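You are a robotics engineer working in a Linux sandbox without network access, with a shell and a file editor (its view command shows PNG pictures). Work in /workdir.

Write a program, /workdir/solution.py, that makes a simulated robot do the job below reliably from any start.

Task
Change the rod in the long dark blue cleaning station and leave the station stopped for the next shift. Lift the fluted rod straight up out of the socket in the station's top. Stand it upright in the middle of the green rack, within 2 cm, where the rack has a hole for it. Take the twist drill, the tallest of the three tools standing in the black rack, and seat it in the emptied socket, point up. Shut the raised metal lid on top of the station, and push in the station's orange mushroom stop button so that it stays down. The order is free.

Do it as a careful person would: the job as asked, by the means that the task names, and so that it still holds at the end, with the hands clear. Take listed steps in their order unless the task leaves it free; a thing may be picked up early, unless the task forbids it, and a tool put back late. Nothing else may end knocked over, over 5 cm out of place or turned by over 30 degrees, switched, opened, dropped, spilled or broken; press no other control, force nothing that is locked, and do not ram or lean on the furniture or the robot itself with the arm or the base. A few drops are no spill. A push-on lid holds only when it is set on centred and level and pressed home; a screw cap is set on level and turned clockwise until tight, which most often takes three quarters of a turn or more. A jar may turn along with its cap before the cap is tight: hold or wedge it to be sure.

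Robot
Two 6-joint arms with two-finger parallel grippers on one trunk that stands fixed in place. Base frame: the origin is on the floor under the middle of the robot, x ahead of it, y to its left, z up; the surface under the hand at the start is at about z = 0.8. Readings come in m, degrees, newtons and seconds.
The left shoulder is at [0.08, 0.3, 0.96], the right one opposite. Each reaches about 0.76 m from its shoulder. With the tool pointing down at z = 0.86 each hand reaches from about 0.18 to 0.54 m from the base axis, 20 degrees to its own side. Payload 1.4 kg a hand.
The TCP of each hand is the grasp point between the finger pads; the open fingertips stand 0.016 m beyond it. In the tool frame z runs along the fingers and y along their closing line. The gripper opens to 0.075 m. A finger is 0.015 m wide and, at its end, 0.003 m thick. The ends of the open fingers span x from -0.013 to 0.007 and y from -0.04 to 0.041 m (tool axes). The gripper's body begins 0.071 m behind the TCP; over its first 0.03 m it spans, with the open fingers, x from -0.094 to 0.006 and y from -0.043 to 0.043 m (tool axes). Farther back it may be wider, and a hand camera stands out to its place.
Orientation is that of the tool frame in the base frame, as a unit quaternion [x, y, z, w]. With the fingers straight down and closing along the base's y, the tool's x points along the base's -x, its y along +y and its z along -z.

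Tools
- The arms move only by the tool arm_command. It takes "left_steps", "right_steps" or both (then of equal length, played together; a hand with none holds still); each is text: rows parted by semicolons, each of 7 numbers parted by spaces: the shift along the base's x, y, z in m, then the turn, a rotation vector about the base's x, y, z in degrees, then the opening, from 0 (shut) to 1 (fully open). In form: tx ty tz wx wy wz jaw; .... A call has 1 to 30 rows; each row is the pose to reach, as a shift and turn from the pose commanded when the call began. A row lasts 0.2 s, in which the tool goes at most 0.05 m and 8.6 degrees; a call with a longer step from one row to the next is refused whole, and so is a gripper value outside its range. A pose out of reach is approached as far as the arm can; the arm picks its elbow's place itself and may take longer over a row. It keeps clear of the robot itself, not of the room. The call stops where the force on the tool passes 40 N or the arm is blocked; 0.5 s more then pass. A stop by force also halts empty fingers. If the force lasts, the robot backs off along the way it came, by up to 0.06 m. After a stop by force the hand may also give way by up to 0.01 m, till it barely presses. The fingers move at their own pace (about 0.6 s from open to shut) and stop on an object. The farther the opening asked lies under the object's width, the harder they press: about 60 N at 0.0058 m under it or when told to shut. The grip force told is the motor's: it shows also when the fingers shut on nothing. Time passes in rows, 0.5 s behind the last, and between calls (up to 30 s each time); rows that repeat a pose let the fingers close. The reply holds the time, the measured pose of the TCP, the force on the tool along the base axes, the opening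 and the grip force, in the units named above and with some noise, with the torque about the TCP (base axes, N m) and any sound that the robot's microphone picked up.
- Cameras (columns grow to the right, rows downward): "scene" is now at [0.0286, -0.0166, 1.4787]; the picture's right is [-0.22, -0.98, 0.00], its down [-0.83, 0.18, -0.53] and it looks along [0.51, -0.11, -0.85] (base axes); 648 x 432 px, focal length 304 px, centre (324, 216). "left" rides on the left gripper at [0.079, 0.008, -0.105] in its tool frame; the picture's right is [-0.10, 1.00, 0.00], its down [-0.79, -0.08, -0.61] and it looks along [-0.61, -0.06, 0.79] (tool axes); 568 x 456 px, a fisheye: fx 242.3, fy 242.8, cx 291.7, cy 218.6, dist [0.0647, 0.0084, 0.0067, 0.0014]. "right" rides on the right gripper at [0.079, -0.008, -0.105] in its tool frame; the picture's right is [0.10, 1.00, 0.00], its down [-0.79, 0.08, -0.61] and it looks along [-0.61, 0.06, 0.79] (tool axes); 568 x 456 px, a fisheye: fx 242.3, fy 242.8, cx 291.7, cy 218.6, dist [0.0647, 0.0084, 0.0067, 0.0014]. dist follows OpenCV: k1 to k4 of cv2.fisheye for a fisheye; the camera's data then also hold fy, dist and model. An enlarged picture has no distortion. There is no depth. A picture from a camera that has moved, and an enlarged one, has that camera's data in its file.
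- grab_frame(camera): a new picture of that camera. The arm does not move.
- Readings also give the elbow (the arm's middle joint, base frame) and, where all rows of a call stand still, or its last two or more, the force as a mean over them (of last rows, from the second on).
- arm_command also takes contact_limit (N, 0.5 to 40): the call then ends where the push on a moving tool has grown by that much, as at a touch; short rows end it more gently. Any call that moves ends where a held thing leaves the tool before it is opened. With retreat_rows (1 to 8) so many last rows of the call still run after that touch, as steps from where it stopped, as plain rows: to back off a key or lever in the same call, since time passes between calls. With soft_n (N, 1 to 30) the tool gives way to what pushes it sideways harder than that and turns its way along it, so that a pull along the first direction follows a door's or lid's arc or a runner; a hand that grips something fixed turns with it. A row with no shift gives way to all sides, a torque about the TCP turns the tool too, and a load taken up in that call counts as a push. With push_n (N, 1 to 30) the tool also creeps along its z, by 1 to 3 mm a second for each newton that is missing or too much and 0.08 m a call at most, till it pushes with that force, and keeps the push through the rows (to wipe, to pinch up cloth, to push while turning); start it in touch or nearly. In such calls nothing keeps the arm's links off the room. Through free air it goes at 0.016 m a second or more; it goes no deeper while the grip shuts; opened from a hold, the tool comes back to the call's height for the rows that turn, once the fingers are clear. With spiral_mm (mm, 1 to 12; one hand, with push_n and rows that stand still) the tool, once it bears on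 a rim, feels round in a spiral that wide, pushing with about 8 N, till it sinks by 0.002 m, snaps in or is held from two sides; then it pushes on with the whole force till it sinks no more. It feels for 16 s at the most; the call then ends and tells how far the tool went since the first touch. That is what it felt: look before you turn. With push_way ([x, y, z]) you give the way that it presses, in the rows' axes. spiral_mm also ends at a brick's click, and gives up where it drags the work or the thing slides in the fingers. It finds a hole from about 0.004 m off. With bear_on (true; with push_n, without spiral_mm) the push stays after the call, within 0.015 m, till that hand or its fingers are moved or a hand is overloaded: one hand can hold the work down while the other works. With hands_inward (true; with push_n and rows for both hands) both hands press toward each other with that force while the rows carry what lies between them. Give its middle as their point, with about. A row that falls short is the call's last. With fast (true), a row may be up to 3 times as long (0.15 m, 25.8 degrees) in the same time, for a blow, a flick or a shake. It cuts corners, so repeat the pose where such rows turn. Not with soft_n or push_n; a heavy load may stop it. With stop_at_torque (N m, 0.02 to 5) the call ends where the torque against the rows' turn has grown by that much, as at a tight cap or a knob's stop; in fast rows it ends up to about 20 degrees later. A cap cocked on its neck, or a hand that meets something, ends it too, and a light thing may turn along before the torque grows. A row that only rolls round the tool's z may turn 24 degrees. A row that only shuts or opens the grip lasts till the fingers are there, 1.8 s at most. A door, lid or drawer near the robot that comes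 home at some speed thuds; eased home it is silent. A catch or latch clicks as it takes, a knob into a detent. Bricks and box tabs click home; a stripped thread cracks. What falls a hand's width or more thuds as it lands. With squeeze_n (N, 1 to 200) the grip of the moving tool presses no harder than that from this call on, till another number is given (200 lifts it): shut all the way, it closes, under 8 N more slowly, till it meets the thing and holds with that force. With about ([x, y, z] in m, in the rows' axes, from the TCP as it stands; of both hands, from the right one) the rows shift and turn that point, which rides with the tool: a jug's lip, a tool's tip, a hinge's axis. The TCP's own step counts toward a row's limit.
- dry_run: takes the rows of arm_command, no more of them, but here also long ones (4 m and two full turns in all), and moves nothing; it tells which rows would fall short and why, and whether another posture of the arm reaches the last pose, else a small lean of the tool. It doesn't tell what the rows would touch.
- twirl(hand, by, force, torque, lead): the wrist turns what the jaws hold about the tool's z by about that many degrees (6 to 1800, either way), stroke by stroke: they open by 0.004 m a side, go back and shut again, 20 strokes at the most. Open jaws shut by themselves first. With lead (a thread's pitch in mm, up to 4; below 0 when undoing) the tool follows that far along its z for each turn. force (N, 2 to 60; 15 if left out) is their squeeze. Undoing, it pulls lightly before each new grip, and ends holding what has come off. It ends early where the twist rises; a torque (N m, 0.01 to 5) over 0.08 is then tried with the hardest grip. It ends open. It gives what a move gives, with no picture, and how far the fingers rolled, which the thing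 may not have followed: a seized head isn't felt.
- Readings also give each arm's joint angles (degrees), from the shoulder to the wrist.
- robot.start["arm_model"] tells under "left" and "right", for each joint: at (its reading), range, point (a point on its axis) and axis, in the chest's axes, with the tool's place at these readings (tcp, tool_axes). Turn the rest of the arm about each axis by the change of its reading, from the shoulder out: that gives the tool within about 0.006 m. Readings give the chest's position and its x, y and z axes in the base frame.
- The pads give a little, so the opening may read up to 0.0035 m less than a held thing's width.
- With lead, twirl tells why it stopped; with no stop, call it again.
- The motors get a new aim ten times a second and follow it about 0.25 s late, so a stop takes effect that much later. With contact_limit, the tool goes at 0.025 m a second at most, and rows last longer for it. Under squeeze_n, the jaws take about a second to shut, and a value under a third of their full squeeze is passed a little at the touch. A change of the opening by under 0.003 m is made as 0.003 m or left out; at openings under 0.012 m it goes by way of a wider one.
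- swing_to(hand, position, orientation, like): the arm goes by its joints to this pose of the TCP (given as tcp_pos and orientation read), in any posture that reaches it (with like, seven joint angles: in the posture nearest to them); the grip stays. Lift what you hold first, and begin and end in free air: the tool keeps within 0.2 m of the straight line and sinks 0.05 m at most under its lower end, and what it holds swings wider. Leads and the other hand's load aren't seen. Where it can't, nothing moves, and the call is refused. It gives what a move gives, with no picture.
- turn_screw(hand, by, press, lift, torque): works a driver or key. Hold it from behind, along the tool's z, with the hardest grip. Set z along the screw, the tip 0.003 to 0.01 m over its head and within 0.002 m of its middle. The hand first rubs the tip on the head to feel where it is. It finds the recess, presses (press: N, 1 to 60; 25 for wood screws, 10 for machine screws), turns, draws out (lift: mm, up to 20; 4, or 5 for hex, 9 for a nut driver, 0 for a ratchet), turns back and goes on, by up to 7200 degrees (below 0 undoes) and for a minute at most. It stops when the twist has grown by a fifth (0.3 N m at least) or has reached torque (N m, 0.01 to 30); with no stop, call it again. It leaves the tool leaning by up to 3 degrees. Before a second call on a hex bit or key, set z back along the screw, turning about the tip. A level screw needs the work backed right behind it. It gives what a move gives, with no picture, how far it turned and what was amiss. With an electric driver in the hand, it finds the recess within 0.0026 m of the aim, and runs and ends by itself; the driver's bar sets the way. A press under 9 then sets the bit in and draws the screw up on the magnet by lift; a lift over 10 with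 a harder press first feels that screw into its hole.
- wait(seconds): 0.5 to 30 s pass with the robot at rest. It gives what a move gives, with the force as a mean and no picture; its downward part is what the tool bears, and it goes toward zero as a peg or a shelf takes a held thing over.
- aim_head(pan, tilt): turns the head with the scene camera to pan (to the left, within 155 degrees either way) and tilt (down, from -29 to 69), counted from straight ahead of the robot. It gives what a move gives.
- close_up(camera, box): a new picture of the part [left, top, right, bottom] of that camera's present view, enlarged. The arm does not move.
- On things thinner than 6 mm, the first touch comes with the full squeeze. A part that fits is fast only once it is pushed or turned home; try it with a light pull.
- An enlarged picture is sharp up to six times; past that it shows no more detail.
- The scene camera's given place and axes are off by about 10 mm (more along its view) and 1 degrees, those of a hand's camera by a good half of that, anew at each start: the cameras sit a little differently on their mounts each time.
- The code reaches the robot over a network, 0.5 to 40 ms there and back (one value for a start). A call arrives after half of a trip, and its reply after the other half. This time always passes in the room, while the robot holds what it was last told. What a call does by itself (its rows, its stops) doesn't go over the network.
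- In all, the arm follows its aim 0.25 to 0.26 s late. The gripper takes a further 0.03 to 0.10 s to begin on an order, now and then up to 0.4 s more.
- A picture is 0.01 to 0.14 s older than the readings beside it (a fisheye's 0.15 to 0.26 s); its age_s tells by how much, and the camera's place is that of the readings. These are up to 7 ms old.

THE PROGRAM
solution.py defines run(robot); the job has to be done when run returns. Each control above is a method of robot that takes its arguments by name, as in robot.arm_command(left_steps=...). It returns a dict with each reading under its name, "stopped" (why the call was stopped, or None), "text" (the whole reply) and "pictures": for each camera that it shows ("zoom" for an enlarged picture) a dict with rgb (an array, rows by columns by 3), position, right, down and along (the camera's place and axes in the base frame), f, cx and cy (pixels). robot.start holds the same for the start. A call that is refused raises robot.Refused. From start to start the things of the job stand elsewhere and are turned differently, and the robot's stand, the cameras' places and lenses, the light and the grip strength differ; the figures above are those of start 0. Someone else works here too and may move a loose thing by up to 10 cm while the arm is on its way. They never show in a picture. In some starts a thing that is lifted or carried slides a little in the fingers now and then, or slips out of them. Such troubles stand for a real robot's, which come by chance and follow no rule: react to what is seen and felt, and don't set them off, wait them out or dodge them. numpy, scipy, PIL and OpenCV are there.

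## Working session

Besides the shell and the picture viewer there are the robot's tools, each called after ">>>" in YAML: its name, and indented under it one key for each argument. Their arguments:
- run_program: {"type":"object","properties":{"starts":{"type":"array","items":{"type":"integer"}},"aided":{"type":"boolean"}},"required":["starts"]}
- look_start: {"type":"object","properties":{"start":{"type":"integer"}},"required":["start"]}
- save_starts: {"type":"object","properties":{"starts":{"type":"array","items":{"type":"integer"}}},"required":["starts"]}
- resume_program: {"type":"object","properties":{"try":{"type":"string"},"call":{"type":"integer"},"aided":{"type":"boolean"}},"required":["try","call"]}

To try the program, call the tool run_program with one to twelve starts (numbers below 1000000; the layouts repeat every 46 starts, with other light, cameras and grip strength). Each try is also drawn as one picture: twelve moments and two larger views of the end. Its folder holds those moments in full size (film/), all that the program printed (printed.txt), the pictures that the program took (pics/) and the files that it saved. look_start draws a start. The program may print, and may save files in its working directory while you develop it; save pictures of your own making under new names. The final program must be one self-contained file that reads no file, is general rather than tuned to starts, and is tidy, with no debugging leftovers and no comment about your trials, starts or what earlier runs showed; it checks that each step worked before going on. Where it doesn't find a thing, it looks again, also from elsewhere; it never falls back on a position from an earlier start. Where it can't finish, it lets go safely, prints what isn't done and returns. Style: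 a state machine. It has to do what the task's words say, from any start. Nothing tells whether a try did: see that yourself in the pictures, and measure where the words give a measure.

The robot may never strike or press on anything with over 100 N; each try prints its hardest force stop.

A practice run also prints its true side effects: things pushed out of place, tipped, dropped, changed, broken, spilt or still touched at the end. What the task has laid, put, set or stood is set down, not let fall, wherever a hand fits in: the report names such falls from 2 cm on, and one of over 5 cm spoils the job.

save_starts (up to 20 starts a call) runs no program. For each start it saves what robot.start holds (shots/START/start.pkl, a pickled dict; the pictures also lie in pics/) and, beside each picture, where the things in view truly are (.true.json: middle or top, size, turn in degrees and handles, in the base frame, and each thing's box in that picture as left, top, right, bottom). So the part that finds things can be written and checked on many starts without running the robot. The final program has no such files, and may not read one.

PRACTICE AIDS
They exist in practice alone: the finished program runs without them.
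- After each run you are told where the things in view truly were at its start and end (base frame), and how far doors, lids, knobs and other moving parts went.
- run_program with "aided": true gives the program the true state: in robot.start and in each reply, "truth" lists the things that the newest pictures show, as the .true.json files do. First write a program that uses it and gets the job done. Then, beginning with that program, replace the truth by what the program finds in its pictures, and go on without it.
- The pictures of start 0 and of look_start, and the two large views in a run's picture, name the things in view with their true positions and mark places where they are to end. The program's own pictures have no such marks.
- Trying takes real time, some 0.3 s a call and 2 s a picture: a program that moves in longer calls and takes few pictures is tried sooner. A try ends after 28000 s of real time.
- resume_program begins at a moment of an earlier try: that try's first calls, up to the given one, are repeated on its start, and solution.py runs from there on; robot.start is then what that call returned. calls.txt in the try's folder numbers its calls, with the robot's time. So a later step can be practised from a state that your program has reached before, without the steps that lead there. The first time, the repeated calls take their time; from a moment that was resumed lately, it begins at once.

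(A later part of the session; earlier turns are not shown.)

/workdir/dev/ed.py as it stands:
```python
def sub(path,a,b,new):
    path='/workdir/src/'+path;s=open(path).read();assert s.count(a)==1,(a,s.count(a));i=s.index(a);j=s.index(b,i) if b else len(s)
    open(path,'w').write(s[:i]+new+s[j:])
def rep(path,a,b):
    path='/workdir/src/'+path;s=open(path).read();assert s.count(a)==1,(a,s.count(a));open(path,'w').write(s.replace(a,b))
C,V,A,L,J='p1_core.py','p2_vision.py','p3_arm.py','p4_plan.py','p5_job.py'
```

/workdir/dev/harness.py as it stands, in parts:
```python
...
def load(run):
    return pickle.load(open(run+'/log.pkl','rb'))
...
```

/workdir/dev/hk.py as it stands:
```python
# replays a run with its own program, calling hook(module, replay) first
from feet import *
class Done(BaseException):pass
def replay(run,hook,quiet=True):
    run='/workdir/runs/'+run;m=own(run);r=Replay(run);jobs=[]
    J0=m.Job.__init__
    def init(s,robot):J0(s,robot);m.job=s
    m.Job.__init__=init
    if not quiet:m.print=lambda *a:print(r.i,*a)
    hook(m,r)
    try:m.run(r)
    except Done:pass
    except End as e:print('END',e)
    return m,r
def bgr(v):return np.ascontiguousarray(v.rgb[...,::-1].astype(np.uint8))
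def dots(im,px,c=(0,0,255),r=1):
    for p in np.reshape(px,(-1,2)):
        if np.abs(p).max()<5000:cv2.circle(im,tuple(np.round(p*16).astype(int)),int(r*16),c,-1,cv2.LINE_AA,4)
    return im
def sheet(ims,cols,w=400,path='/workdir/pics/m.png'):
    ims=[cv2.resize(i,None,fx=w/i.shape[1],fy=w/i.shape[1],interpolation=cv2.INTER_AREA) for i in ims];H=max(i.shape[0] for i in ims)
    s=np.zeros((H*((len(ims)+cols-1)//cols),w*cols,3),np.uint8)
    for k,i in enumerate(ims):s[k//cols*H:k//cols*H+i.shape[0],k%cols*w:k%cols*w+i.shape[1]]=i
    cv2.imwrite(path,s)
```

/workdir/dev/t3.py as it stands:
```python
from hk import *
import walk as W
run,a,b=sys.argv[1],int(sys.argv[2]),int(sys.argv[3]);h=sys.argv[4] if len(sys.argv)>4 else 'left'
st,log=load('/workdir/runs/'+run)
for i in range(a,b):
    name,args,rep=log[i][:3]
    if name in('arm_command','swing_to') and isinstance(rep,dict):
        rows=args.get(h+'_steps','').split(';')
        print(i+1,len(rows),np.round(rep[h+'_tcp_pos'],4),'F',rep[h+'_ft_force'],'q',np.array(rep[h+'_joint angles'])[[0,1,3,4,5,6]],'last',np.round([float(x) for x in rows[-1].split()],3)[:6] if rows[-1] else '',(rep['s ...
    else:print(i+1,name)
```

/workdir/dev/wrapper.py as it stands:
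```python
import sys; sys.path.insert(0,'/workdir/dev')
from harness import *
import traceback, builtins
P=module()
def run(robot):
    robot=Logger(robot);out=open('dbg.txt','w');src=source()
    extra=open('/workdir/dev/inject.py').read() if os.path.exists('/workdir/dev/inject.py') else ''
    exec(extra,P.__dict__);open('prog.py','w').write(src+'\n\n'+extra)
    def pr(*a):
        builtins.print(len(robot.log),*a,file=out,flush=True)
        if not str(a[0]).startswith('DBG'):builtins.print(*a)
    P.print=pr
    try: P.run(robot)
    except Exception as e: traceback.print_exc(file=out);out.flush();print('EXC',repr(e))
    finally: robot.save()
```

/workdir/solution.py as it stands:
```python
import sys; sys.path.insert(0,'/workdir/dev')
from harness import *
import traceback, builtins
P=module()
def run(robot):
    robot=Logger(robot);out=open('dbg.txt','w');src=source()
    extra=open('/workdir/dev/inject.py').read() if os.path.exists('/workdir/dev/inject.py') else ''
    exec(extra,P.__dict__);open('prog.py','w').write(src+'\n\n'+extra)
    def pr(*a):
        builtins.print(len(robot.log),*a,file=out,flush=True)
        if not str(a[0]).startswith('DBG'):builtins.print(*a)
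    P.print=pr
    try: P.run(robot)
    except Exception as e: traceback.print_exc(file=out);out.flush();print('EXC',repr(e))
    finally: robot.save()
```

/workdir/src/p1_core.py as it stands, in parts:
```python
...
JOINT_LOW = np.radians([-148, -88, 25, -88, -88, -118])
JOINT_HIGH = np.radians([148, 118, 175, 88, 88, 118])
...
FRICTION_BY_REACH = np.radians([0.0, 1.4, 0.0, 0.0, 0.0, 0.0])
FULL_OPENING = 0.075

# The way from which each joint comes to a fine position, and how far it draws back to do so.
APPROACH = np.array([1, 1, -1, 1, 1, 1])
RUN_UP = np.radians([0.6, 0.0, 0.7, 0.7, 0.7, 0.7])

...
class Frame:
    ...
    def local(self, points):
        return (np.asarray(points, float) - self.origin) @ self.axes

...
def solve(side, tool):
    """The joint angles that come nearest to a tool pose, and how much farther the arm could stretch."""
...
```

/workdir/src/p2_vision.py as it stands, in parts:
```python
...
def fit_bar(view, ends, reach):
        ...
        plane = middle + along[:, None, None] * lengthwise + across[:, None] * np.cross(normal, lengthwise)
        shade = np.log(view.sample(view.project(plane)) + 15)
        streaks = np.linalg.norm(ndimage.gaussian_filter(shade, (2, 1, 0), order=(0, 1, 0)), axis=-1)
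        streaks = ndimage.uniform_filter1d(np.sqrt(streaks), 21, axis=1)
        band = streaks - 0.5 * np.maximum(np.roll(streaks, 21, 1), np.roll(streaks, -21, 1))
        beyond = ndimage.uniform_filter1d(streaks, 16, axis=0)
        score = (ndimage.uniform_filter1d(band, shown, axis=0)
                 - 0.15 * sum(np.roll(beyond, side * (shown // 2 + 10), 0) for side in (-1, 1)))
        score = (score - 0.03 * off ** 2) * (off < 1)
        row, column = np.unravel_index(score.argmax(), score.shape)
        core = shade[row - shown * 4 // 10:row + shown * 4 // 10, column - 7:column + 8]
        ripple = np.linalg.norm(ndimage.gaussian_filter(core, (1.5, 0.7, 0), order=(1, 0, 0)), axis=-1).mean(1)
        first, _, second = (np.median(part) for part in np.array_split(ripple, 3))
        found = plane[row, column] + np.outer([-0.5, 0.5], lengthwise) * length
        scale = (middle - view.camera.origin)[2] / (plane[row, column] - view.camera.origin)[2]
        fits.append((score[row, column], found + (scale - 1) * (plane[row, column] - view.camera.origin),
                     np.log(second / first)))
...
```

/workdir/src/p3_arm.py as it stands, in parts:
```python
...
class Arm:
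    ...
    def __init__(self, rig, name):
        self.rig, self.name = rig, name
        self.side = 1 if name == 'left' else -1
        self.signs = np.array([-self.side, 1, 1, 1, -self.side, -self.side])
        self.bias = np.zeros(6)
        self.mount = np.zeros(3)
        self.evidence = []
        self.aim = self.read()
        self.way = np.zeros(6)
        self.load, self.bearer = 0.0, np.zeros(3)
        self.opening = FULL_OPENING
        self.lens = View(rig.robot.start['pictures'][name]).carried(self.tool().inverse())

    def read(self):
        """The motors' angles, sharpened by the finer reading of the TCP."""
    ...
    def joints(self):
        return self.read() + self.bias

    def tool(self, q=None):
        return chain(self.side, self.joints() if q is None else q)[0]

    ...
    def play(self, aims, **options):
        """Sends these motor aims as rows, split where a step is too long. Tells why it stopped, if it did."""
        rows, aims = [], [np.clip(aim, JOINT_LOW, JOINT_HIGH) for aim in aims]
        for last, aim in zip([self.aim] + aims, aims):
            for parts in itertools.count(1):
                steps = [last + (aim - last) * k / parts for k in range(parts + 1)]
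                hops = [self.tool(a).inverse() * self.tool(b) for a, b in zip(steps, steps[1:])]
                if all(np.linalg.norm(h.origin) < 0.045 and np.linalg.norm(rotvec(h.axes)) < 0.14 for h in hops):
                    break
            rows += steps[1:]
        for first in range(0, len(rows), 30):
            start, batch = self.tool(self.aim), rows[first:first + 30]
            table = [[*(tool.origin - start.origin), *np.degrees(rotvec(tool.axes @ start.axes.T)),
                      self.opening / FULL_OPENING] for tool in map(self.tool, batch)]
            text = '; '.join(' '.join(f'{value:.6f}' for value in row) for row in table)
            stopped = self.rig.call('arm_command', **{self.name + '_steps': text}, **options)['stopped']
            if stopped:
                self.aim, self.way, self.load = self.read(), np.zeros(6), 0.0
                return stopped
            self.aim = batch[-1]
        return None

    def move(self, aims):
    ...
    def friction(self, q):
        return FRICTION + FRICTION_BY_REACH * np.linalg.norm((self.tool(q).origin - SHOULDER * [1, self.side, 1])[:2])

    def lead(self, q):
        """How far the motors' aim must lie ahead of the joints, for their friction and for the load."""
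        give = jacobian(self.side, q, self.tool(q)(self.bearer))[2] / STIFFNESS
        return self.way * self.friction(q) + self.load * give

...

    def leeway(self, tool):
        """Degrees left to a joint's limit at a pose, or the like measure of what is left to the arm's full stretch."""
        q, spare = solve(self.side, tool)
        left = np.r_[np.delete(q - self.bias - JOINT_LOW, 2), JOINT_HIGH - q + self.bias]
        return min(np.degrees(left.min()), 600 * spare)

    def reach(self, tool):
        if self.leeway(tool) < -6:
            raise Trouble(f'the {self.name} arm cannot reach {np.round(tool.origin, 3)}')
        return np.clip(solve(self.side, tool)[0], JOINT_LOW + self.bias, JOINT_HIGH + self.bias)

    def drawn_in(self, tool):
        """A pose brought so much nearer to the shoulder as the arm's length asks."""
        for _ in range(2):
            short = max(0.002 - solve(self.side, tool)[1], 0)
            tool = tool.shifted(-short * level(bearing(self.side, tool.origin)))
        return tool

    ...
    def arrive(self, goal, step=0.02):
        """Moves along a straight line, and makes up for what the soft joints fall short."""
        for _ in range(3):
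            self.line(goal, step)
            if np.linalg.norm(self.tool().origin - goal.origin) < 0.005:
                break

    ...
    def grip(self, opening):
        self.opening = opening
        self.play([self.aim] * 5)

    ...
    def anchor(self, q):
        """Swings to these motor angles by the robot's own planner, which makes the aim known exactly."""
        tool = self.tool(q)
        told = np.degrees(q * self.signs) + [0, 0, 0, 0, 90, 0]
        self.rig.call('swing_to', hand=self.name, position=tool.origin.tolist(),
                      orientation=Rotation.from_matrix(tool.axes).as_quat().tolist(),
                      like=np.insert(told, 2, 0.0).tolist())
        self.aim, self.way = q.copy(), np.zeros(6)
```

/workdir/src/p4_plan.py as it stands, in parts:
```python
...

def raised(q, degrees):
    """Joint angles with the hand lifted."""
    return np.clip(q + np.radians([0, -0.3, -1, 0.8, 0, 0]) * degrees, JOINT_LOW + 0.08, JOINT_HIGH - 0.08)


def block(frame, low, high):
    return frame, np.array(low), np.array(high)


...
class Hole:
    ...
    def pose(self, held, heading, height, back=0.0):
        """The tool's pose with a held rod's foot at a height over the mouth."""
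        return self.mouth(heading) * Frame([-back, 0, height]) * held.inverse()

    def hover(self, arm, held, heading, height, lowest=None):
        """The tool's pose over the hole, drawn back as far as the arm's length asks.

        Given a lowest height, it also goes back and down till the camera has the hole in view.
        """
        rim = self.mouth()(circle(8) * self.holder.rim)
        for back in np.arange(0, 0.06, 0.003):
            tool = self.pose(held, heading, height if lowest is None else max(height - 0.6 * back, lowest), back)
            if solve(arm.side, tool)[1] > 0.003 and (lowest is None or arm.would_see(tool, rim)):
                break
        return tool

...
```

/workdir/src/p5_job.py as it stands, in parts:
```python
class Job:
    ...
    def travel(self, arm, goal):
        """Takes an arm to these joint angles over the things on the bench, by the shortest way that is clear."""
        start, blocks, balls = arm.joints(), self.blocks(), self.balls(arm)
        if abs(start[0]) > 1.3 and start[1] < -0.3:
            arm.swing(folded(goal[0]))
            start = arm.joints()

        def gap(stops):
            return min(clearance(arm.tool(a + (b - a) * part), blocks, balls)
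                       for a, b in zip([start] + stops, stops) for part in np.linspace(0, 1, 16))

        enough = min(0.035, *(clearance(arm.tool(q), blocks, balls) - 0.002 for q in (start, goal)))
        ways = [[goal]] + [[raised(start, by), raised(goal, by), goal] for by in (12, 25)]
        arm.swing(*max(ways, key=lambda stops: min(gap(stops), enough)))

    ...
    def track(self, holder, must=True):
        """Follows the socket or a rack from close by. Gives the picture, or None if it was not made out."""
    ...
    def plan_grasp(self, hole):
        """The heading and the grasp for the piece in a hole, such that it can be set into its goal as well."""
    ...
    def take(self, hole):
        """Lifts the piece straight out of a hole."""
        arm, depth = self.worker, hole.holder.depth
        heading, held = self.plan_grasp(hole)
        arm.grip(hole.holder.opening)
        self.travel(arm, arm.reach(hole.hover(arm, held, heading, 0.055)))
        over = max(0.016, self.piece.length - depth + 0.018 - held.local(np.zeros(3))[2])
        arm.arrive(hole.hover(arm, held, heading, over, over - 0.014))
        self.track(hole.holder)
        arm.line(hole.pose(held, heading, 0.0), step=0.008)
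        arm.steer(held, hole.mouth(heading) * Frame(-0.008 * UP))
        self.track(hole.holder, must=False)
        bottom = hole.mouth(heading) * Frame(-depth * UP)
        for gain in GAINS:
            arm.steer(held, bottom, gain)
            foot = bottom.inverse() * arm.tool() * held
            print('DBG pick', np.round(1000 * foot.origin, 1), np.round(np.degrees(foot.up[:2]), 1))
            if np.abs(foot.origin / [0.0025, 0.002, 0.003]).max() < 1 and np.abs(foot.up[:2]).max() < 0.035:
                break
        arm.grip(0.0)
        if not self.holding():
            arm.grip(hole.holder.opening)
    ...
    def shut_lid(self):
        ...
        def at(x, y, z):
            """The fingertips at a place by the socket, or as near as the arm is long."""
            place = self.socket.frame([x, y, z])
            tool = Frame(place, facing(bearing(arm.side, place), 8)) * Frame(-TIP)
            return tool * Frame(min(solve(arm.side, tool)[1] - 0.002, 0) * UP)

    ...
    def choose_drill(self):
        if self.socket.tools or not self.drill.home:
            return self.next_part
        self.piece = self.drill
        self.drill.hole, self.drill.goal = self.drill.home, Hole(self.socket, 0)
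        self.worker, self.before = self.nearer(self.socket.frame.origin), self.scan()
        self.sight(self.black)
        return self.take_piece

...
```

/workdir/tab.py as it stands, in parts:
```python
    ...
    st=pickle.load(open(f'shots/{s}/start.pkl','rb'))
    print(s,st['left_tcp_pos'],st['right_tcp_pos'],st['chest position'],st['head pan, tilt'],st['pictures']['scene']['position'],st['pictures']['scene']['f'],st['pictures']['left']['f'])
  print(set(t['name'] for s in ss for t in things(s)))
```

```bash
cd /workdir/dev; cat > t6.py <<'E'
from hk import *
def hook(m,r):
    om=m.Arm.play
    def mv(a,aims,**o):
        s=om(a,aims,**o);q=a.read();e=np.degrees(a.aim-q-a.lead(a.joints()))
        if np.abs(e).max()>float(sys.argv[2]) and (not out or np.abs(e-out[-1]).max()>1.5):
            out.append(e);print(r.i,a.name[0],np.round(e,1),np.round(np.degrees(q)),(s or '')[:20],'short' in a.rig.readings['text'])
        if r.i>int(sys.argv[3]):raise Done()
        return s
    m.Arm.play=mv
out=[]
replay(sys.argv[1],hook)
E
python3 t6.py 033_start37 2.5 700 | head -40
```

```text
76 l [-0.1  0.3 -2.6  2.   0.1 -0.5] [-19.  58.  36.  14.   2.   1.]  False
86 l [ 0.   1.8 -3.7  1.4 -0.   0. ] [-19.  67.  33.  19.   2.   0.]  False
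113 l [0.  0.2 2.7 0.3 0.1 0.1] [-19.  60.  28.  17.   3.  -0.]  False
118 l [-0.1  3.4 -3.5  2.2 -0.   0. ] [-19.  58.  32.  22.   3.  -1.]  False
137 l [ 0.1  1.5 -3.6  2.4  0.  -0. ] [-19.  64.  32.  23.   3.   0.]  False
142 l [ 0.1 -0.3  3.  -1.5  0.3  0.3] [-15.  39.  54.  24.   6.   2.]  False
152 l [ 0.1  0.5  2.9  1.3  0.1 -0.1] [-19.  58.  31.  15.   2.   0.]  False
161 l [-0.1  2.6 -3.8  4.  -0.1 -0. ] [-19.  60.  33.  32.   2.   0.]  False
169 l [-0.1  1.9 -0.1  3.3 -0.1  0.1] [-19.  58.  31.  14.   3.  -0.]  False
199 l [ 0.   2.4 -2.6  1.3  0.2  0. ] [-19.  62.  33.  16.   3.  -0.]  False
216 l [ 0.1 -0.   3.4  1.  -0.1 -0.1] [-19.  60.  27.  17.   3.   0.]  False
219 l [-0.   1.5 -3.2  1.8  0.  -0. ] [-19.  59.  32.  18.   3.   0.]  False
330 l [-0.2  0.6  3.3  0.3 -0.4  0.2] [-15.  38.  54.  22.   6.   2.]  False
338 l [ 0.1 -3.   2.  -4.3  0.4 -0.4] [-15.  42.  55.  26.   5.   3.]  False
371 l [-0.5  1.4 -5.1  5.1 -2.6 -1.1] [-57.  53.  47.  71. -60. -89.]  False
377 l [-0.7  0.9 -3.1  3.8 -2.4 -1.7] [-58.  53.  57.  62. -62. -90.]  False
389 l [-0.5  0.3  5.  -0.7 -1.   0.7] [-14.  39.  52.  23.   7.   2.]  False
394 l [-0.2  1.6  2.8  1.7 -0.4  0.1] [-23.  37.  59.  16.  -0.  -2.]  False
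395 l [-0.4 -2.4  9.2 -1.3 -0.7  0.5] [-17.  61.  23.  19.   5.  -0.]  False
398 l [ 0.1 -0.4  2.4 -4.1 -0.4  0.3] [-37.  25.  68.  56.  14.  21.]  False
406 l [ 0.6 -1.7  3.8 -2.3  0.9  0.9] [-58.  55.  41.  84. -62. -96.]  False
408 l [ 0.1  2.9 -4.1  5.5  1.1 -0.8] [-57.  60.  31.  81. -62. -93.]  False
410 l [ 0.4 -0.2  3.4  2.   1.1  0.3] [-58.  61.  34.  82. -61. -96.]  False
412 l [ 0.3 -0.1  2.5 -3.4  1.   0.5] [-57.  58.  45.  81. -61. -96.]  False
417 l [ 0.4 -1.1  5.9 -5.9  1.3  0.8] [-58.  59.  40.  78. -62. -96.]  False
420 l [ 0.3 -0.1  3.7 -4.7  1.1  0.7] [-58.  60.  44.  76. -63. -96.]  False
444 l [ 0.9  1.5  3.7 -4.6  3.3  0. ] [-58.  61.  44.  76. -65. -96.]  False
446 l [ 0.4  0.   2.9 -3.9  1.4  0.4] [-58.  59.  45.  75. -63. -96.]  False
462 l [ 0.6  1.1  3.2 -4.3  3.   0.1] [-58.  61.  44.  76. -65. -96.]  False
464 l [ 0.3 -0.   3.4 -4.3  1.1  0.5] [-58.  59.  44.  76. -63. -96.]  False
520 l [ 0.4 -0.3  5.  -5.8  2.1  0.8] [-58.  61.  42.  77. -64. -96.]  False
524 l [ 0.9  1.8  3.  -4.4  3.5  0.7] [-59.  61.  44.  76. -66. -96.]  False
526 l [ 0.4 -0.3  3.7 -4.6  1.2  0.6] [-58.  60.  44.  76. -64. -96.]  False
534 l [ 0.5 -1.   5.6 -6.   1.   0.9] [-58.  60.  42.  77. -63. -97.]  False
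536 l [ 0.4  0.1  3.7 -4.2  1.8  0.5] [-58.  60.  44.  75. -64. -96.]  False
540 l [ 0.4  0.8  1.8 -3.5  1.2  0.7] [-58.  59.  46.  75. -63. -96.]  False
541 l [ 0.2  1.1  3.8 -4.3  1.   0.7] [-58.  58.  40.  80. -63. -96.]  False
542 l [ 0.2 -0.7  4.6  0.8  1.   0.5] [-58.  61.  33.  82. -63. -96.]  False
543 l [ 0.3 -0.1  1.1  4.9  1.1 -0.1] [-58.  61.  30.  82. -63. -96.]  False
546 l [ 73.1 -25.6  67.6 -17.8  68.3  92.6] [-59.  55.  28.  81. -64. -97.]  False/workdir/runs/033_start37/prog.py:711: RuntimeWarning: Mean of empty slice.
  ripple = np.linalg.norm(ndimage.gaussian_filter(core, (1.5, 0.7, 0), order=(1, 0, 0)), axis=-1).mean(1)
numpy/_core/fromnumeric.py:3860: RuntimeWarning: Mean of empty slice.
  return _methods._mean(a, axis=axis, dtype=dtype,
numpy/_core/_methods.py:144: RuntimeWarning: invalid value encountered in divide
  ret = ret.dtype.type(ret / rcount)
```

```bash
cd /workdir/dev; python3 t3.py 033_start37 541 552 | cut -c1-200; python3 - <<'E'
from hk import *
st,log=load('/workdir/runs/033_start37')
t=log[545][2]['text'];print(t[t.index('head pan'):])
print(log[545][1])
E
grep -n -E "^(54[0-9]|55[0-9]) " ../runs/033_start37/dbg.txt | cut -c1-150; python3 t6.py 033_start37 2.5 700 2>/dev/null| tail -12
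```

```text
542 5 [ 0.4454 -0.0697  0.9452] F [-2.9, 9.7, -4.1] q [ 57.7  60.7  33.   81.6 153.   96.1] last [-0.001  0.002  0.011  1.586  1.018 -0.   ] 
543 5 [ 0.4485 -0.0772  0.9622] F [4.6, -4.5, -2.1] q [ 57.9  60.7  29.6  81.7 153.1  95.7] last [-0.    -0.007  0.027 -2.553 -1.62  -0.161] 
544 6 [ 0.4492 -0.08    0.9904] F [1.8, 4.8, -4.5] q [ 58.   58.2  28.3  81.6 153.1  96.1] last [ 0.001 -0.003  0.028 -3.647 -2.279  0.053] 
545 30 [ 0.4531 -0.0883  1.0273] F [3.8, -8.5, 0.4] q [ 58.3  57.5  22.8  81.6 154.1  96.4] last [ -0.072   0.43   -0.11  -25.302  65.135 -22.741] 
546 2 [ 0.4462 -0.0842  1.0231] F [3.4, -8.3, 1.6] q [ 58.7  55.2  27.7  81.1 153.9  97.2] last [-0.005 -0.001 -0.009 -0.227  0.871 -0.   ] 
547 30 [ 0.4514 -0.0928  1.0343] F [-2.7, 7.0, -3.6] q [ 58.7  57.1  22.2  81.  154.   97.1] last [  0.063  -0.297   0.116   7.298 -48.5    19.07 ] 
548 30 [0.3929 0.1984 0.9057] F [2.4, -2.8, 0.8] q [ 17.    6.6 115.2  37.1 100.3  43.6] last [ -0.057   0.286  -0.126  -7.354  42.621 -18.499] 
549 3 [0.3886 0.2178 0.9011] F [-0.1, -0.6, 1.1] q [ 12.9   6.8 115.6  38.2  97.2  39. ] last [-0.005  0.019 -0.009 -0.536  3.155 -0.955] 
550 19 [0.3862 0.2163 0.8952] F [-2.0, 1.0, -0.3] q [ 12.3  10.  112.9  41.5  95.2  39.2] last [-0.001 -0.    -0.004 -1.145  3.844 -0.   ] 
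551 19 [0.3875 0.2164 0.8949] F [0.5, -1.4, -0.8] q [ 12.1  10.2 112.7  41.4  95.1  39.1] last [-0. -0. -0. -0.  0.  0.] 
552 5 [0.4106 0.0706 0.9453] F [1.0, -0.7, -0.3] q [ 40.9  17.5  95.4  47.1 123.2  70.3] last [  0.028  -0.147   0.053   8.593 -21.586   8.765] 
head pan, tilt: [-3.0, 52.0]
stops so far: 83, the hardest at 40 N
{'left_steps': '-0.004923 -0.001281 -0.009428 -0.226533 0.870883 -0.000351 0.000000; -0.004923 -0.001281 -0.009428 -0.226533 0.870883 -0.000351 0.000000'}
432:540 put_back: the hole of the black rack was not found
433:544 DBG state lay_piece
434:544 DBG lay 26.4 [[0.285, 0.345, 0.806], [0.367, 0.375, 0.821]] [ 14.  36. 100.  58.   1.  -5.]
435:558 DBG state seek_piece
635 l [-0.7  2.5  6.5 -3.7 -2.9 -8.1] [-13. -24. 108.  48.   5.   8.]  False
649 l [ 1.1  6.5  1.8  8.   2.6 -5. ] [-15.  47.  49.  77.  19. -43.]  False
652 l [ 1.1  7.9 -0.9 -0.7  2.6 -5.1] [-15.  47.  59.  77.  19. -44.]  False
657 l [ 1.1  9.2 -3.4  0.5  3.1 -5. ] [-14.  49.  64.  71.  21. -46.]  False
662 l [ 0.8 10.3 -4.9  2.1  2.6 -4.8] [-13.  52.  66.  67.  21. -46.]  False
663 l [ 0.7  8.  -1.1 -0.9  2.1 -4.6] [-14.  43.  65.  71.  19. -42.]  False
664 l [-0.9  2.4  6.7 -3.9 -3.1 -8.2] [-13. -24. 108.  49.   6.   8.]  False
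678 l [ 1.1  6.4  2.   8.2  2.7 -5. ] [-15.  47.  48.  77.  19. -43.]  False
681 l [ 1.   8.1 -1.2 -0.5  2.7 -5.2] [-15.  47.  59.  77.  19. -44.]  False
689 l [ 0.9  9.8 -3.8  1.3  2.7 -4.8] [-13.  50.  64.  68.  21. -46.]  False
692 l [ 0.8  7.4 -0.6 -1.   1.9 -4.4] [-14.  44.  64.  72.  20. -42.]  False
693 l [-0.9  2.8  6.2 -3.5 -3.  -8.3] [-13. -24. 109.  48.   6.   8.]  False
```

```bash
cd /workdir/dev; python3 - <<'E'
from ed import *
rep(C,'''FULL_OPENING = 0.075
''','''FULL_OPENING = 0.075

# The reach left unused where there is a choice, since a straight arm's friction reads as a great force.
UNUSED_REACH = 0.007
''')
rep(A,'''        self.aim = self.read()
        self.way = np.zeros(6)
''','''        self.aim, self.aim_known = self.read(), False
        self.way = np.zeros(6)
        self.reserve = 0.0
''')
rep(A,'''                self.aim, self.way, self.load = self.read(), np.zeros(6), 0.0
                return stopped
            self.aim = batch[-1]
        return None
''','''                self.aim, self.aim_known, self.way, self.load = self.read(), False, np.zeros(6), 0.0
                spare = solve(self.side, self.tool(self.aim))[1]
                if 'force' in stopped and spare < UNUSED_REACH:
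                    self.reserve = max(self.reserve, spare)
                return stopped
            self.aim = batch[-1]
        self.aim_known &= np.abs(self.aim - self.read()).max() < 0.15
        return None
''')
rep(A,'''    def leeway(self, tool):
''','''    def spare(self, tool):
        """How much farther than to a pose the arm could stretch without being stopped by its own friction."""
        return solve(self.side, tool)[1] - self.reserve

    def leeway(self, tool):
''')
rep(A,"600 * spare)","600 * (spare - self.reserve))")
rep(A,"short = max(0.002 - solve(self.side, tool)[1], 0)","short = max(UNUSED_REACH - self.spare(tool), 0)")
rep(A,"        self.aim, self.way = q.copy(), np.zeros(6)","        self.aim, self.aim_known, self.way = q.copy(), True, np.zeros(6)")
rep(L,"if solve(arm.side, tool)[1] > 0.003 and","if arm.spare(tool) > UNUSED_REACH and")
rep(J,"min(solve(arm.side, tool)[1] - 0.002, 0)","min(arm.spare(tool) - 0.002, 0)")
rep(J,'''        start, blocks, balls = arm.joints(), self.blocks(), self.balls(arm)
''','''        if not arm.aim_known:
            arm.anchor(arm.aim)
        start, blocks, balls = arm.joints(), self.blocks(), self.balls(arm)
''')
rep(J,'''        heading, held = self.plan_grasp(hole)
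        arm.grip(hole.holder.opening)
        self.travel(arm, arm.reach(hole.hover(arm, held, heading, 0.055)))
        over = max(0.016, self.piece.length - depth + 0.018 - held.local(np.zeros(3))[2])
        arm.arrive(hole.hover(arm, held, heading, over, over - 0.014))
        self.track(hole.holder)
''','''        arm.grip(hole.holder.opening)
        for _ in range(2):
            heading, held = self.plan_grasp(hole)
            self.travel(arm, arm.reach(hole.hover(arm, held, heading, 0.055)))
            over = max(0.016, self.piece.length - depth + 0.018 - held.local(np.zeros(3))[2])
            arm.arrive(hole.hover(arm, held, heading, over, over - 0.014))
            self.track(hole.holder)
            if arm.leeway(hole.pose(held, heading, 0.006)) > 4:
                break
''')
rep(J,"if self.socket.tools or not self.drill.home:","if 'rod' not in self.done or not self.drill.home:")
rep(V,"score = (score - 0.03 * off ** 2) * (off < 1)","score = np.where(off < 1, score - 0.03 * off ** 2, -np.inf)")
E
cd ..; cp dev/wrapper.py solution.py
```

```text
(no output)
```

>>> run_program:
  starts: [37,25,29,75]
  aided: true

```text
start 37: the program ran to its end; ended at 298 s after 220 calls; force stops 1, the hardest at 40 N; side effects: none; picture: runs/034_start37/film.png
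truly, at the start (base frame, m): fluted ball-nose rod middle [0.742, 0.061, 0.906], turned 0.0 degrees; finished rod rack middle [0.346, 0.17, 0.817], turned -96.0 degrees; carbide drill middle [0.45, -0.046, 0.852], turned 141.0 degrees; station rod socket top [0.742, 0.061, 0.856], turned 0.0 degrees; demagnetiser lid middle [0.764, 0.01, 0.946], turned to 105.0 degrees (shut 0.0, open 105.0); station emergency stop middle [0.696, -0.337, 0.899], slid to 0.0 (shut 0.0, open 0.006); green rod tray middle [0.535, 0.293, 0.808], turned 0.0 degrees; grey rod tray middle [0.535, -0.32, 0.808], turned 0.0 degrees; carbide rod blank middle [0.535, -0.358, 0.809], turned -90.0 degrees; short end mill middle [0.304, 0.136, 0.844], turned -96.0 degrees; thick end mill middle [0.535, 0.421, 0.81], turned -90.0 degrees; red rod tray middle [0.535, 0.433, 0.808], turned 0.0 degrees; short end mill middle [0.488, -0.046, 0.844], turned -125.0 degrees; incoming rod rack middle [0.45, -0.027, 0.817], turned 0.0 degrees; short end mill middle [0.412, -0.008, 0.844], turned 47.0 degrees; stop button middle [0.757, -0.311, 0.882], slid to -0.0 (shut 0.0, open 0.004)
truly, at the end (base frame, m): fluted ball-nose rod middle [0.346, 0.17, 0.858], turned -76.0 degrees; finished rod rack middle [0.346, 0.17, 0.817], turned -96.0 degrees; carbide drill middle [0.742, 0.061, 0.901], turned 87.0 degrees; station rod socket top [0.742, 0.061, 0.856], turned 0.0 degrees; demagnetiser lid middle [0.764, -0.073, 0.874], turned to -0.0 degrees (shut 0.0, open 105.0); station emergency stop middle [0.696, -0.337, 0.893], slid to 0.006 (shut 0.0, open 0.006)
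truly, parts that move: demagnetiser lid turns from 0 (shut) to 105 (open) degrees: 105 at the start, -0 to 105 on the way, -0 at the end; station emergency stop slides from 0 (shut) to 6 (open) mm: 0 at the start, 0 to 6 on the way, 6 at the end; stop button slides from 0 (shut) to 4 (open) mm: -0 at the start, -0 to -0 on the way, -0 at the end; blow button slides from 0 (shut) to 4 (open) mm: -0 at the start, -0 to -0 on the way, -0 at the end; station power selector turns from 0 (shut) to 60 (open) degrees: 60 at the start, 60 to 60 on the way, 60 at the end; gauge lifting lever slides from 0 (shut) to 22 (open) mm: -0 at the start, -0 to -0 on the way, -0 at the end; demag button slides from 0 (shut) to 4 (open) mm: -0 at the start, -0 to -0 on the way, -0 at the end; reset button slides from 0 (shut) to 4 (open) mm: -0 at the start, -0 to -0 on the way, -0 at the end
set_piece: the left arm was stopped: stopped in row 30 (left hand): the force on the tool passed its limit at 40 N (the readings are from after the stop); the commanded pose is now the measured one

start 25: the program ran to its end; ended at 295 s after 212 calls; force stops 0; side effects: none; picture: runs/034_start25/film.png
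truly, at the start (base frame, m): fluted ball-nose rod middle [0.792, 0.311, 0.906], turned 0.0 degrees; finished rod rack middle [0.461, 0.315, 0.817], turned 18.0 degrees; carbide drill middle [0.433, 0.131, 0.852], turned 141.0 degrees; station rod socket top [0.792, 0.311, 0.856], turned 0.0 degrees; demagnetiser lid middle [0.814, 0.26, 0.946], turned to 105.0 degrees (shut 0.0, open 105.0); station emergency stop middle [0.746, -0.087, 0.899], slid to 0.0 (shut 0.0, open 0.006); short end mill middle [0.509, 0.291, 0.844], turned 18.0 degrees; short end mill middle [0.395, 0.169, 0.844], turned 47.0 degrees; incoming rod rack middle [0.433, 0.15, 0.817], turned 0.0 degrees; short end mill middle [0.471, 0.131, 0.844], turned -125.0 degrees; green rod tray middle [0.518, 0.47, 0.808], turned 0.0 degrees; carbide rod blank middle [0.585, -0.108, 0.809], turned -90.0 degrees; grey rod tray middle [0.585, -0.07, 0.808], turned 0.0 degrees; thick end mill middle [0.518, 0.598, 0.81], turned -90.0 degrees; red rod tray middle [0.518, 0.61, 0.808], turned 0.0 degrees; tube cap middle [0.55, -0.615, 0.901], turned 0.0 degrees
truly, at the end (base frame, m): fluted ball-nose rod middle [0.46, 0.315, 0.858], turned 1.0 degrees; finished rod rack middle [0.46, 0.315, 0.817], turned 18.0 degrees; carbide drill middle [0.793, 0.311, 0.901], turned 87.0 degrees; station rod socket top [0.792, 0.311, 0.856], turned 0.0 degrees; demagnetiser lid middle [0.814, 0.177, 0.874], turned to -0.0 degrees (shut 0.0, open 105.0); station emergency stop middle [0.746, -0.087, 0.893], slid to 0.006 (shut 0.0, open 0.006); tube cap middle [0.55, -0.615, 0.901], turned 0.0 degrees
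truly, parts that move: demagnetiser lid turns from 0 (shut) to 105 (open) degrees: 105 at the start, -0 to 105 on the way, -0 at the end; station emergency stop slides from 0 (shut) to 6 (open) mm: 0 at the start, 0 to 6 on the way, 6 at the end; gauge lifting lever slides from 0 (shut) to 22 (open) mm: -0 at the start, -0 to -0 on the way, -0 at the end; station power selector turns from 0 (shut) to 60 (open) degrees: 60 at the start, 60 to 60 on the way, 60 at the end; blow button slides from 0 (shut) to 4 (open) mm: -0 at the start, -0 to -0 on the way, -0 at the end; stop button slides from 0 (shut) to 4 (open) mm: -0 at the start, -0 to -0 on the way, -0 at the end; demag button slides from 0 (shut) to 4 (open) mm: -0 at the start, -0 to -0 on the way, -0 at the end; reset button slides from 0 (shut) to 4 (open) mm: -0 at the start, -0 to -0 on the way, -0 at the end

start 29: the program ran to its end; ended at 292 s after 212 calls; force stops 0; side effects: none; picture: runs/034_start29/film.png
truly, at the start (base frame, m): fluted ball-nose rod middle [0.792, 0.311, 0.906], turned 0.0 degrees; finished rod rack middle [0.285, 0.329, 0.817], turned 85.0 degrees; carbide drill middle [0.336, 0.131, 0.852], turned 141.0 degrees; station rod socket top [0.792, 0.311, 0.856], turned 0.0 degrees; demagnetiser lid middle [0.814, 0.26, 0.946], turned to 105.0 degrees (shut 0.0, open 105.0); station emergency stop middle [0.746, -0.087, 0.899], slid to 0.0 (shut 0.0, open 0.006); short end mill middle [0.326, 0.364, 0.844], turned 85.0 degrees; short end mill middle [0.298, 0.169, 0.844], turned 47.0 degrees; short end mill middle [0.374, 0.131, 0.844], turned -125.0 degrees; incoming rod rack middle [0.336, 0.15, 0.817], turned 0.0 degrees; green rod tray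 middle [0.421, 0.47, 0.808], turned 0.0 degrees; carbide rod blank middle [0.585, -0.108, 0.809], turned -90.0 degrees; thick end mill middle [0.421, 0.598, 0.81], turned -90.0 degrees; grey rod tray middle [0.585, -0.07, 0.808], turned 0.0 degrees; red rod tray middle [0.421, 0.61, 0.808], turned 0.0 degrees; tube cap middle [0.55, -0.615, 0.901], turned 0.0 degrees
truly, at the end (base frame, m): fluted ball-nose rod middle [0.284, 0.329, 0.858], turned -50.0 degrees; finished rod rack middle [0.285, 0.329, 0.817], turned 85.0 degrees; carbide drill middle [0.793, 0.311, 0.901], turned 103.0 degrees; station rod socket top [0.792, 0.311, 0.856], turned 0.0 degrees; demagnetiser lid middle [0.814, 0.177, 0.874], turned to -0.0 degrees (shut 0.0, open 105.0); station emergency stop middle [0.746, -0.087, 0.893], slid to 0.006 (shut 0.0, open 0.006); short end mill middle [0.326, 0.364, 0.844], turned 85.0 degrees; thick end mill middle [0.421, 0.598, 0.81], turned -90.0 degrees; red rod tray middle [0.421, 0.61, 0.808], turned 0.0 degrees; green rod tray middle [0.421, 0.47, 0.808], turned 0.0 degrees
truly, parts that move: demagnetiser lid turns from 0 (shut) to 105 (open) degrees: 105 at the start, -0 to 105 on the way, -0 at the end; station emergency stop slides from 0 (shut) to 6 (open) mm: 0 at the start, 0 to 6 on the way, 6 at the end; gauge lifting lever slides from 0 (shut) to 22 (open) mm: -0 at the start, -0 to -0 on the way, -0 at the end; blow button slides from 0 (shut) to 4 (open) mm: -0 at the start, -0 to -0 on the way, -0 at the end; station power selector turns from 0 (shut) to 60 (open) degrees: 60 at the start, 60 to 60 on the way, 60 at the end; stop button slides from 0 (shut) to 4 (open) mm: -0 at the start, -0 to -0 on the way, -0 at the end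; demag button slides from 0 (shut) to 4 (open) mm: -0 at the start, -0 to -0 on the way, -0 at the end; reset button slides from 0 (shut) to 4 (open) mm: -0 at the start, -0 to -0 on the way, -0 at the end

start 75: the program ran to its end; ended at 292 s after 216 calls; force stops 0; side effects: none; picture: runs/034_start75/film.png
truly, at the start (base frame, m): fluted ball-nose rod middle [0.792, 0.311, 0.906], turned 0.0 degrees; finished rod rack middle [0.285, 0.329, 0.817], turned 85.0 degrees; carbide drill middle [0.336, 0.131, 0.852], turned 141.0 degrees; station rod socket top [0.792, 0.311, 0.856], turned 0.0 degrees; demagnetiser lid middle [0.814, 0.26, 0.946], turned to 105.0 degrees (shut 0.0, open 105.0); station emergency stop middle [0.746, -0.087, 0.899], slid to 0.0 (shut 0.0, open 0.006); short end mill middle [0.326, 0.364, 0.844], turned 85.0 degrees; short end mill middle [0.298, 0.169, 0.844], turned 47.0 degrees; short end mill middle [0.374, 0.131, 0.844], turned -125.0 degrees; incoming rod rack middle [0.336, 0.15, 0.817], turned 0.0 degrees; green rod tray middle [0.421, 0.47, 0.808], turned 0.0 degrees; carbide rod blank middle [0.585, -0.108, 0.809], turned -90.0 degrees; grey rod tray middle [0.585, -0.07, 0.808], turned 0.0 degrees; thick end mill middle [0.421, 0.598, 0.81], turned -90.0 degrees; red rod tray middle [0.421, 0.61, 0.808], turned 0.0 degrees; tube cap middle [0.55, -0.615, 0.901], turned 0.0 degrees
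truly, at the end (base frame, m): fluted ball-nose rod middle [0.285, 0.329, 0.858], turned -50.0 degrees; finished rod rack middle [0.285, 0.329, 0.817], turned 85.0 degrees; carbide drill middle [0.792, 0.311, 0.901], turned 105.0 degrees; station rod socket top [0.792, 0.311, 0.856], turned 0.0 degrees; demagnetiser lid middle [0.814, 0.177, 0.874], turned to -0.0 degrees (shut 0.0, open 105.0); station emergency stop middle [0.746, -0.087, 0.893], slid to 0.006 (shut 0.0, open 0.006); short end mill middle [0.326, 0.364, 0.844], turned 85.0 degrees; thick end mill middle [0.421, 0.598, 0.81], turned -90.0 degrees; red rod tray middle [0.421, 0.61, 0.808], turned 0.0 degrees; green rod tray middle [0.421, 0.47, 0.808], turned 0.0 degrees
truly, parts that move: demagnetiser lid turns from 0 (shut) to 105 (open) degrees: 105 at the start, -0 to 105 on the way, -0 at the end; station emergency stop slides from 0 (shut) to 6 (open) mm: 0 at the start, 0 to 6 on the way, 6 at the end; gauge lifting lever slides from 0 (shut) to 22 (open) mm: -0 at the start, -0 to -0 on the way, -0 at the end; blow button slides from 0 (shut) to 4 (open) mm: -0 at the start, -0 to -0 on the way, -0 at the end; demag button slides from 0 (shut) to 4 (open) mm: -0 at the start, -0 to -0 on the way, -0 at the end; station power selector turns from 0 (shut) to 60 (open) degrees: 60 at the start, 60 to 60 on the way, 60 at the end; reset button slides from 0 (shut) to 4 (open) mm: -0 at the start, -0 to -0 on the way, -0 at the end
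```

```bash
cd /workdir/dev; n=$(grep -m1 "was stopped" ../runs/034_start37/dbg.txt | cut -d' ' -f1); echo $n; python3 t3.py 034_start37 $((n-3)) $((n+12)) | cut -c1-140; grep -n -E "DBG (plan|put)" ../runs/034_start*/dbg.txt | cut -c9-120
```

```text
163
161 4 [ 0.4325 -0.0609  0.9697] F [1.3, -4.3, -1.1] q [ 58.2  52.9  41.9  78.6 152.   91.6] last [-0.004  0.001  0.055 -0.709 -1.095 -0.959]
162 1 [ 0.4324 -0.061   0.9696] F [0.8, 1.5, -1.9] q [ 58.2  52.9  41.8  78.6 152.   91.7] last [0. 0. 0. 0. 0. 0.] 
163 30 [0.7048 0.0813 1.0662] F [7.0, -1.9, 1.1] q [17.8 54.3 30.8 26.3 86.4  0.1] last [  0.279   0.145   0.115  10.218 -10.712 -52.575] st
164 1 [0.7028 0.0825 1.0586] F [12.3, -4.2, 2.5] q [17.8 54.3 31.5 27.  86.4  0.1] last  
165 9 [0.6594 0.1245 1.0428] F [11.0, -2.7, 1.1] q [14.9 39.1 57.  23.1 84.1 -2.5] last [-0.044  0.044 -0.011  3.08   4.904 -0.367] 
166 close_up
167 5 [0.6354 0.0552 1.018 ] F [6.7, -3.5, 1.8] q [23.  39.3 61.9 18.7 90.6  1.9] last [-0.024 -0.071 -0.02  -1.2    0.658  0.107] 
168 close_up
169 close_up
170 1 [0.639  0.0544 1.0262] F [14.0, -6.1, 2.6] q [23.  38.9 61.9 17.3 90.8  2.2] last [ 0.002 -0.001  0.01  -0.646 -1.541  0.023] 
171 8 [0.7203 0.0798 1.0388] F [-12.9, 3.5, -5.3] q [17.5 53.5 41.7 12.9 85.7 -0.7] last [ 0.086  0.027  0.004 -2.17  -9.204 -0.212] 
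172 close_up
173 4 [0.7136 0.0489 1.0375] F [-7.9, 4.1, -2.4] q [20.7 55.  39.3 13.6 88.6  0.5] last [-0.008 -0.032 -0.01  -0.335  1.443  0.212] 
174 close_up
175 3 [0.7232 0.0657 1.0157] F [-16.8, 5.6, -5.2] q [18.8 56.3 41.1 11.4 87.3  0.1] last [ 0.012  0.018 -0.02   0.498  0.152  0.01 ] 
034_start25/dbg.txt:36:73 DBG plan [-10.   -7.5  -4.   -2.9  -0.5   1.    2.7   2.7   4.    2.5   3.8   2.3] 0
034_start25/dbg.txt:48:91 DBG put 4.3 0
034_start25/dbg.txt:83:139 DBG plan [-7.1 -6.1 -2.7 -1.6  0.8  2.3  3.9  2.9  2.7  2.6 -3.6 -3.9] 78
034_start25/dbg.txt:94:155 DBG put 1.2 0
034_start29/dbg.txt:35:74 DBG plan [-5.8 -4.9 -1.4 -0.3  2.1  1.9  3.1  1.3  2.8  0.7  1.9  0.1] 0
034_start29/dbg.txt:47:93 DBG put 5.4 -58
034_start29/dbg.txt:99:157 DBG plan [-2.9 -1.9  1.5  2.6  4.4  2.9  4.   2.5  2.3  1.9 -4.  -4.6] 70
034_start29/dbg.txt:110:172 DBG put 2.5 0
034_start37/dbg.txt:38:74 DBG plan [6.6 7.5 5.2 4.8 4.9 3.3 4.9 3.4 4.6 3.1 4.4 2.8] 0
034_start37/dbg.txt:40:79 DBG plan [2.8 3.7 5.2 4.8 4.9 3.3 4.9 3.4 4.6 3.1 4.4 2.8] 0
034_start37/dbg.txt:52:97 DBG put 6.3 -70
034_start37/dbg.txt:90:148 DBG plan [ 4.3  5.3  4.8  4.5  4.5  2.7  3.9  2.4  2.2  2.1 -4.  -4.4] 75
034_start37/dbg.txt:100:162 DBG put 3.4 0
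034_start37/dbg.txt:111:170 DBG put 4.3 0
034_start75/dbg.txt:35:75 DBG plan [-5.6 -4.7 -1.2 -0.1  2.3  2.1  3.3  1.5  2.9  0.9  2.1  0.4] 0
034_start75/dbg.txt:47:94 DBG put 6.1 -58
034_start75/dbg.txt:82:142 DBG plan [-3.2 -2.2  1.2  2.3  3.8  2.3  3.4  2.   1.7  1.3 -4.5 -5.1] 70
034_start75/dbg.txt:92:156 DBG put 1.5 0
```

```bash
cd /workdir/dev; python3 - <<'E'
from ed import *
sub(L,'def raised(q, degrees):','\n\ndef block(','''def raised(q, degrees):
    """Joint angles with the hand lifted: by the elbow as long as that stays well bent, else by the shoulder."""
    lift = np.radians(degrees)
    elbow = np.clip(q[2] - np.radians(42), 0, lift)
    shoulder = 0.9 * lift - 0.6 * elbow
    return np.clip(q + [0, -shoulder, -elbow, shoulder + elbow - lift / 2, 0, 0], JOINT_LOW + 0.08, JOINT_HIGH - 0.08)
''')
E
```

```text
(no output)
```

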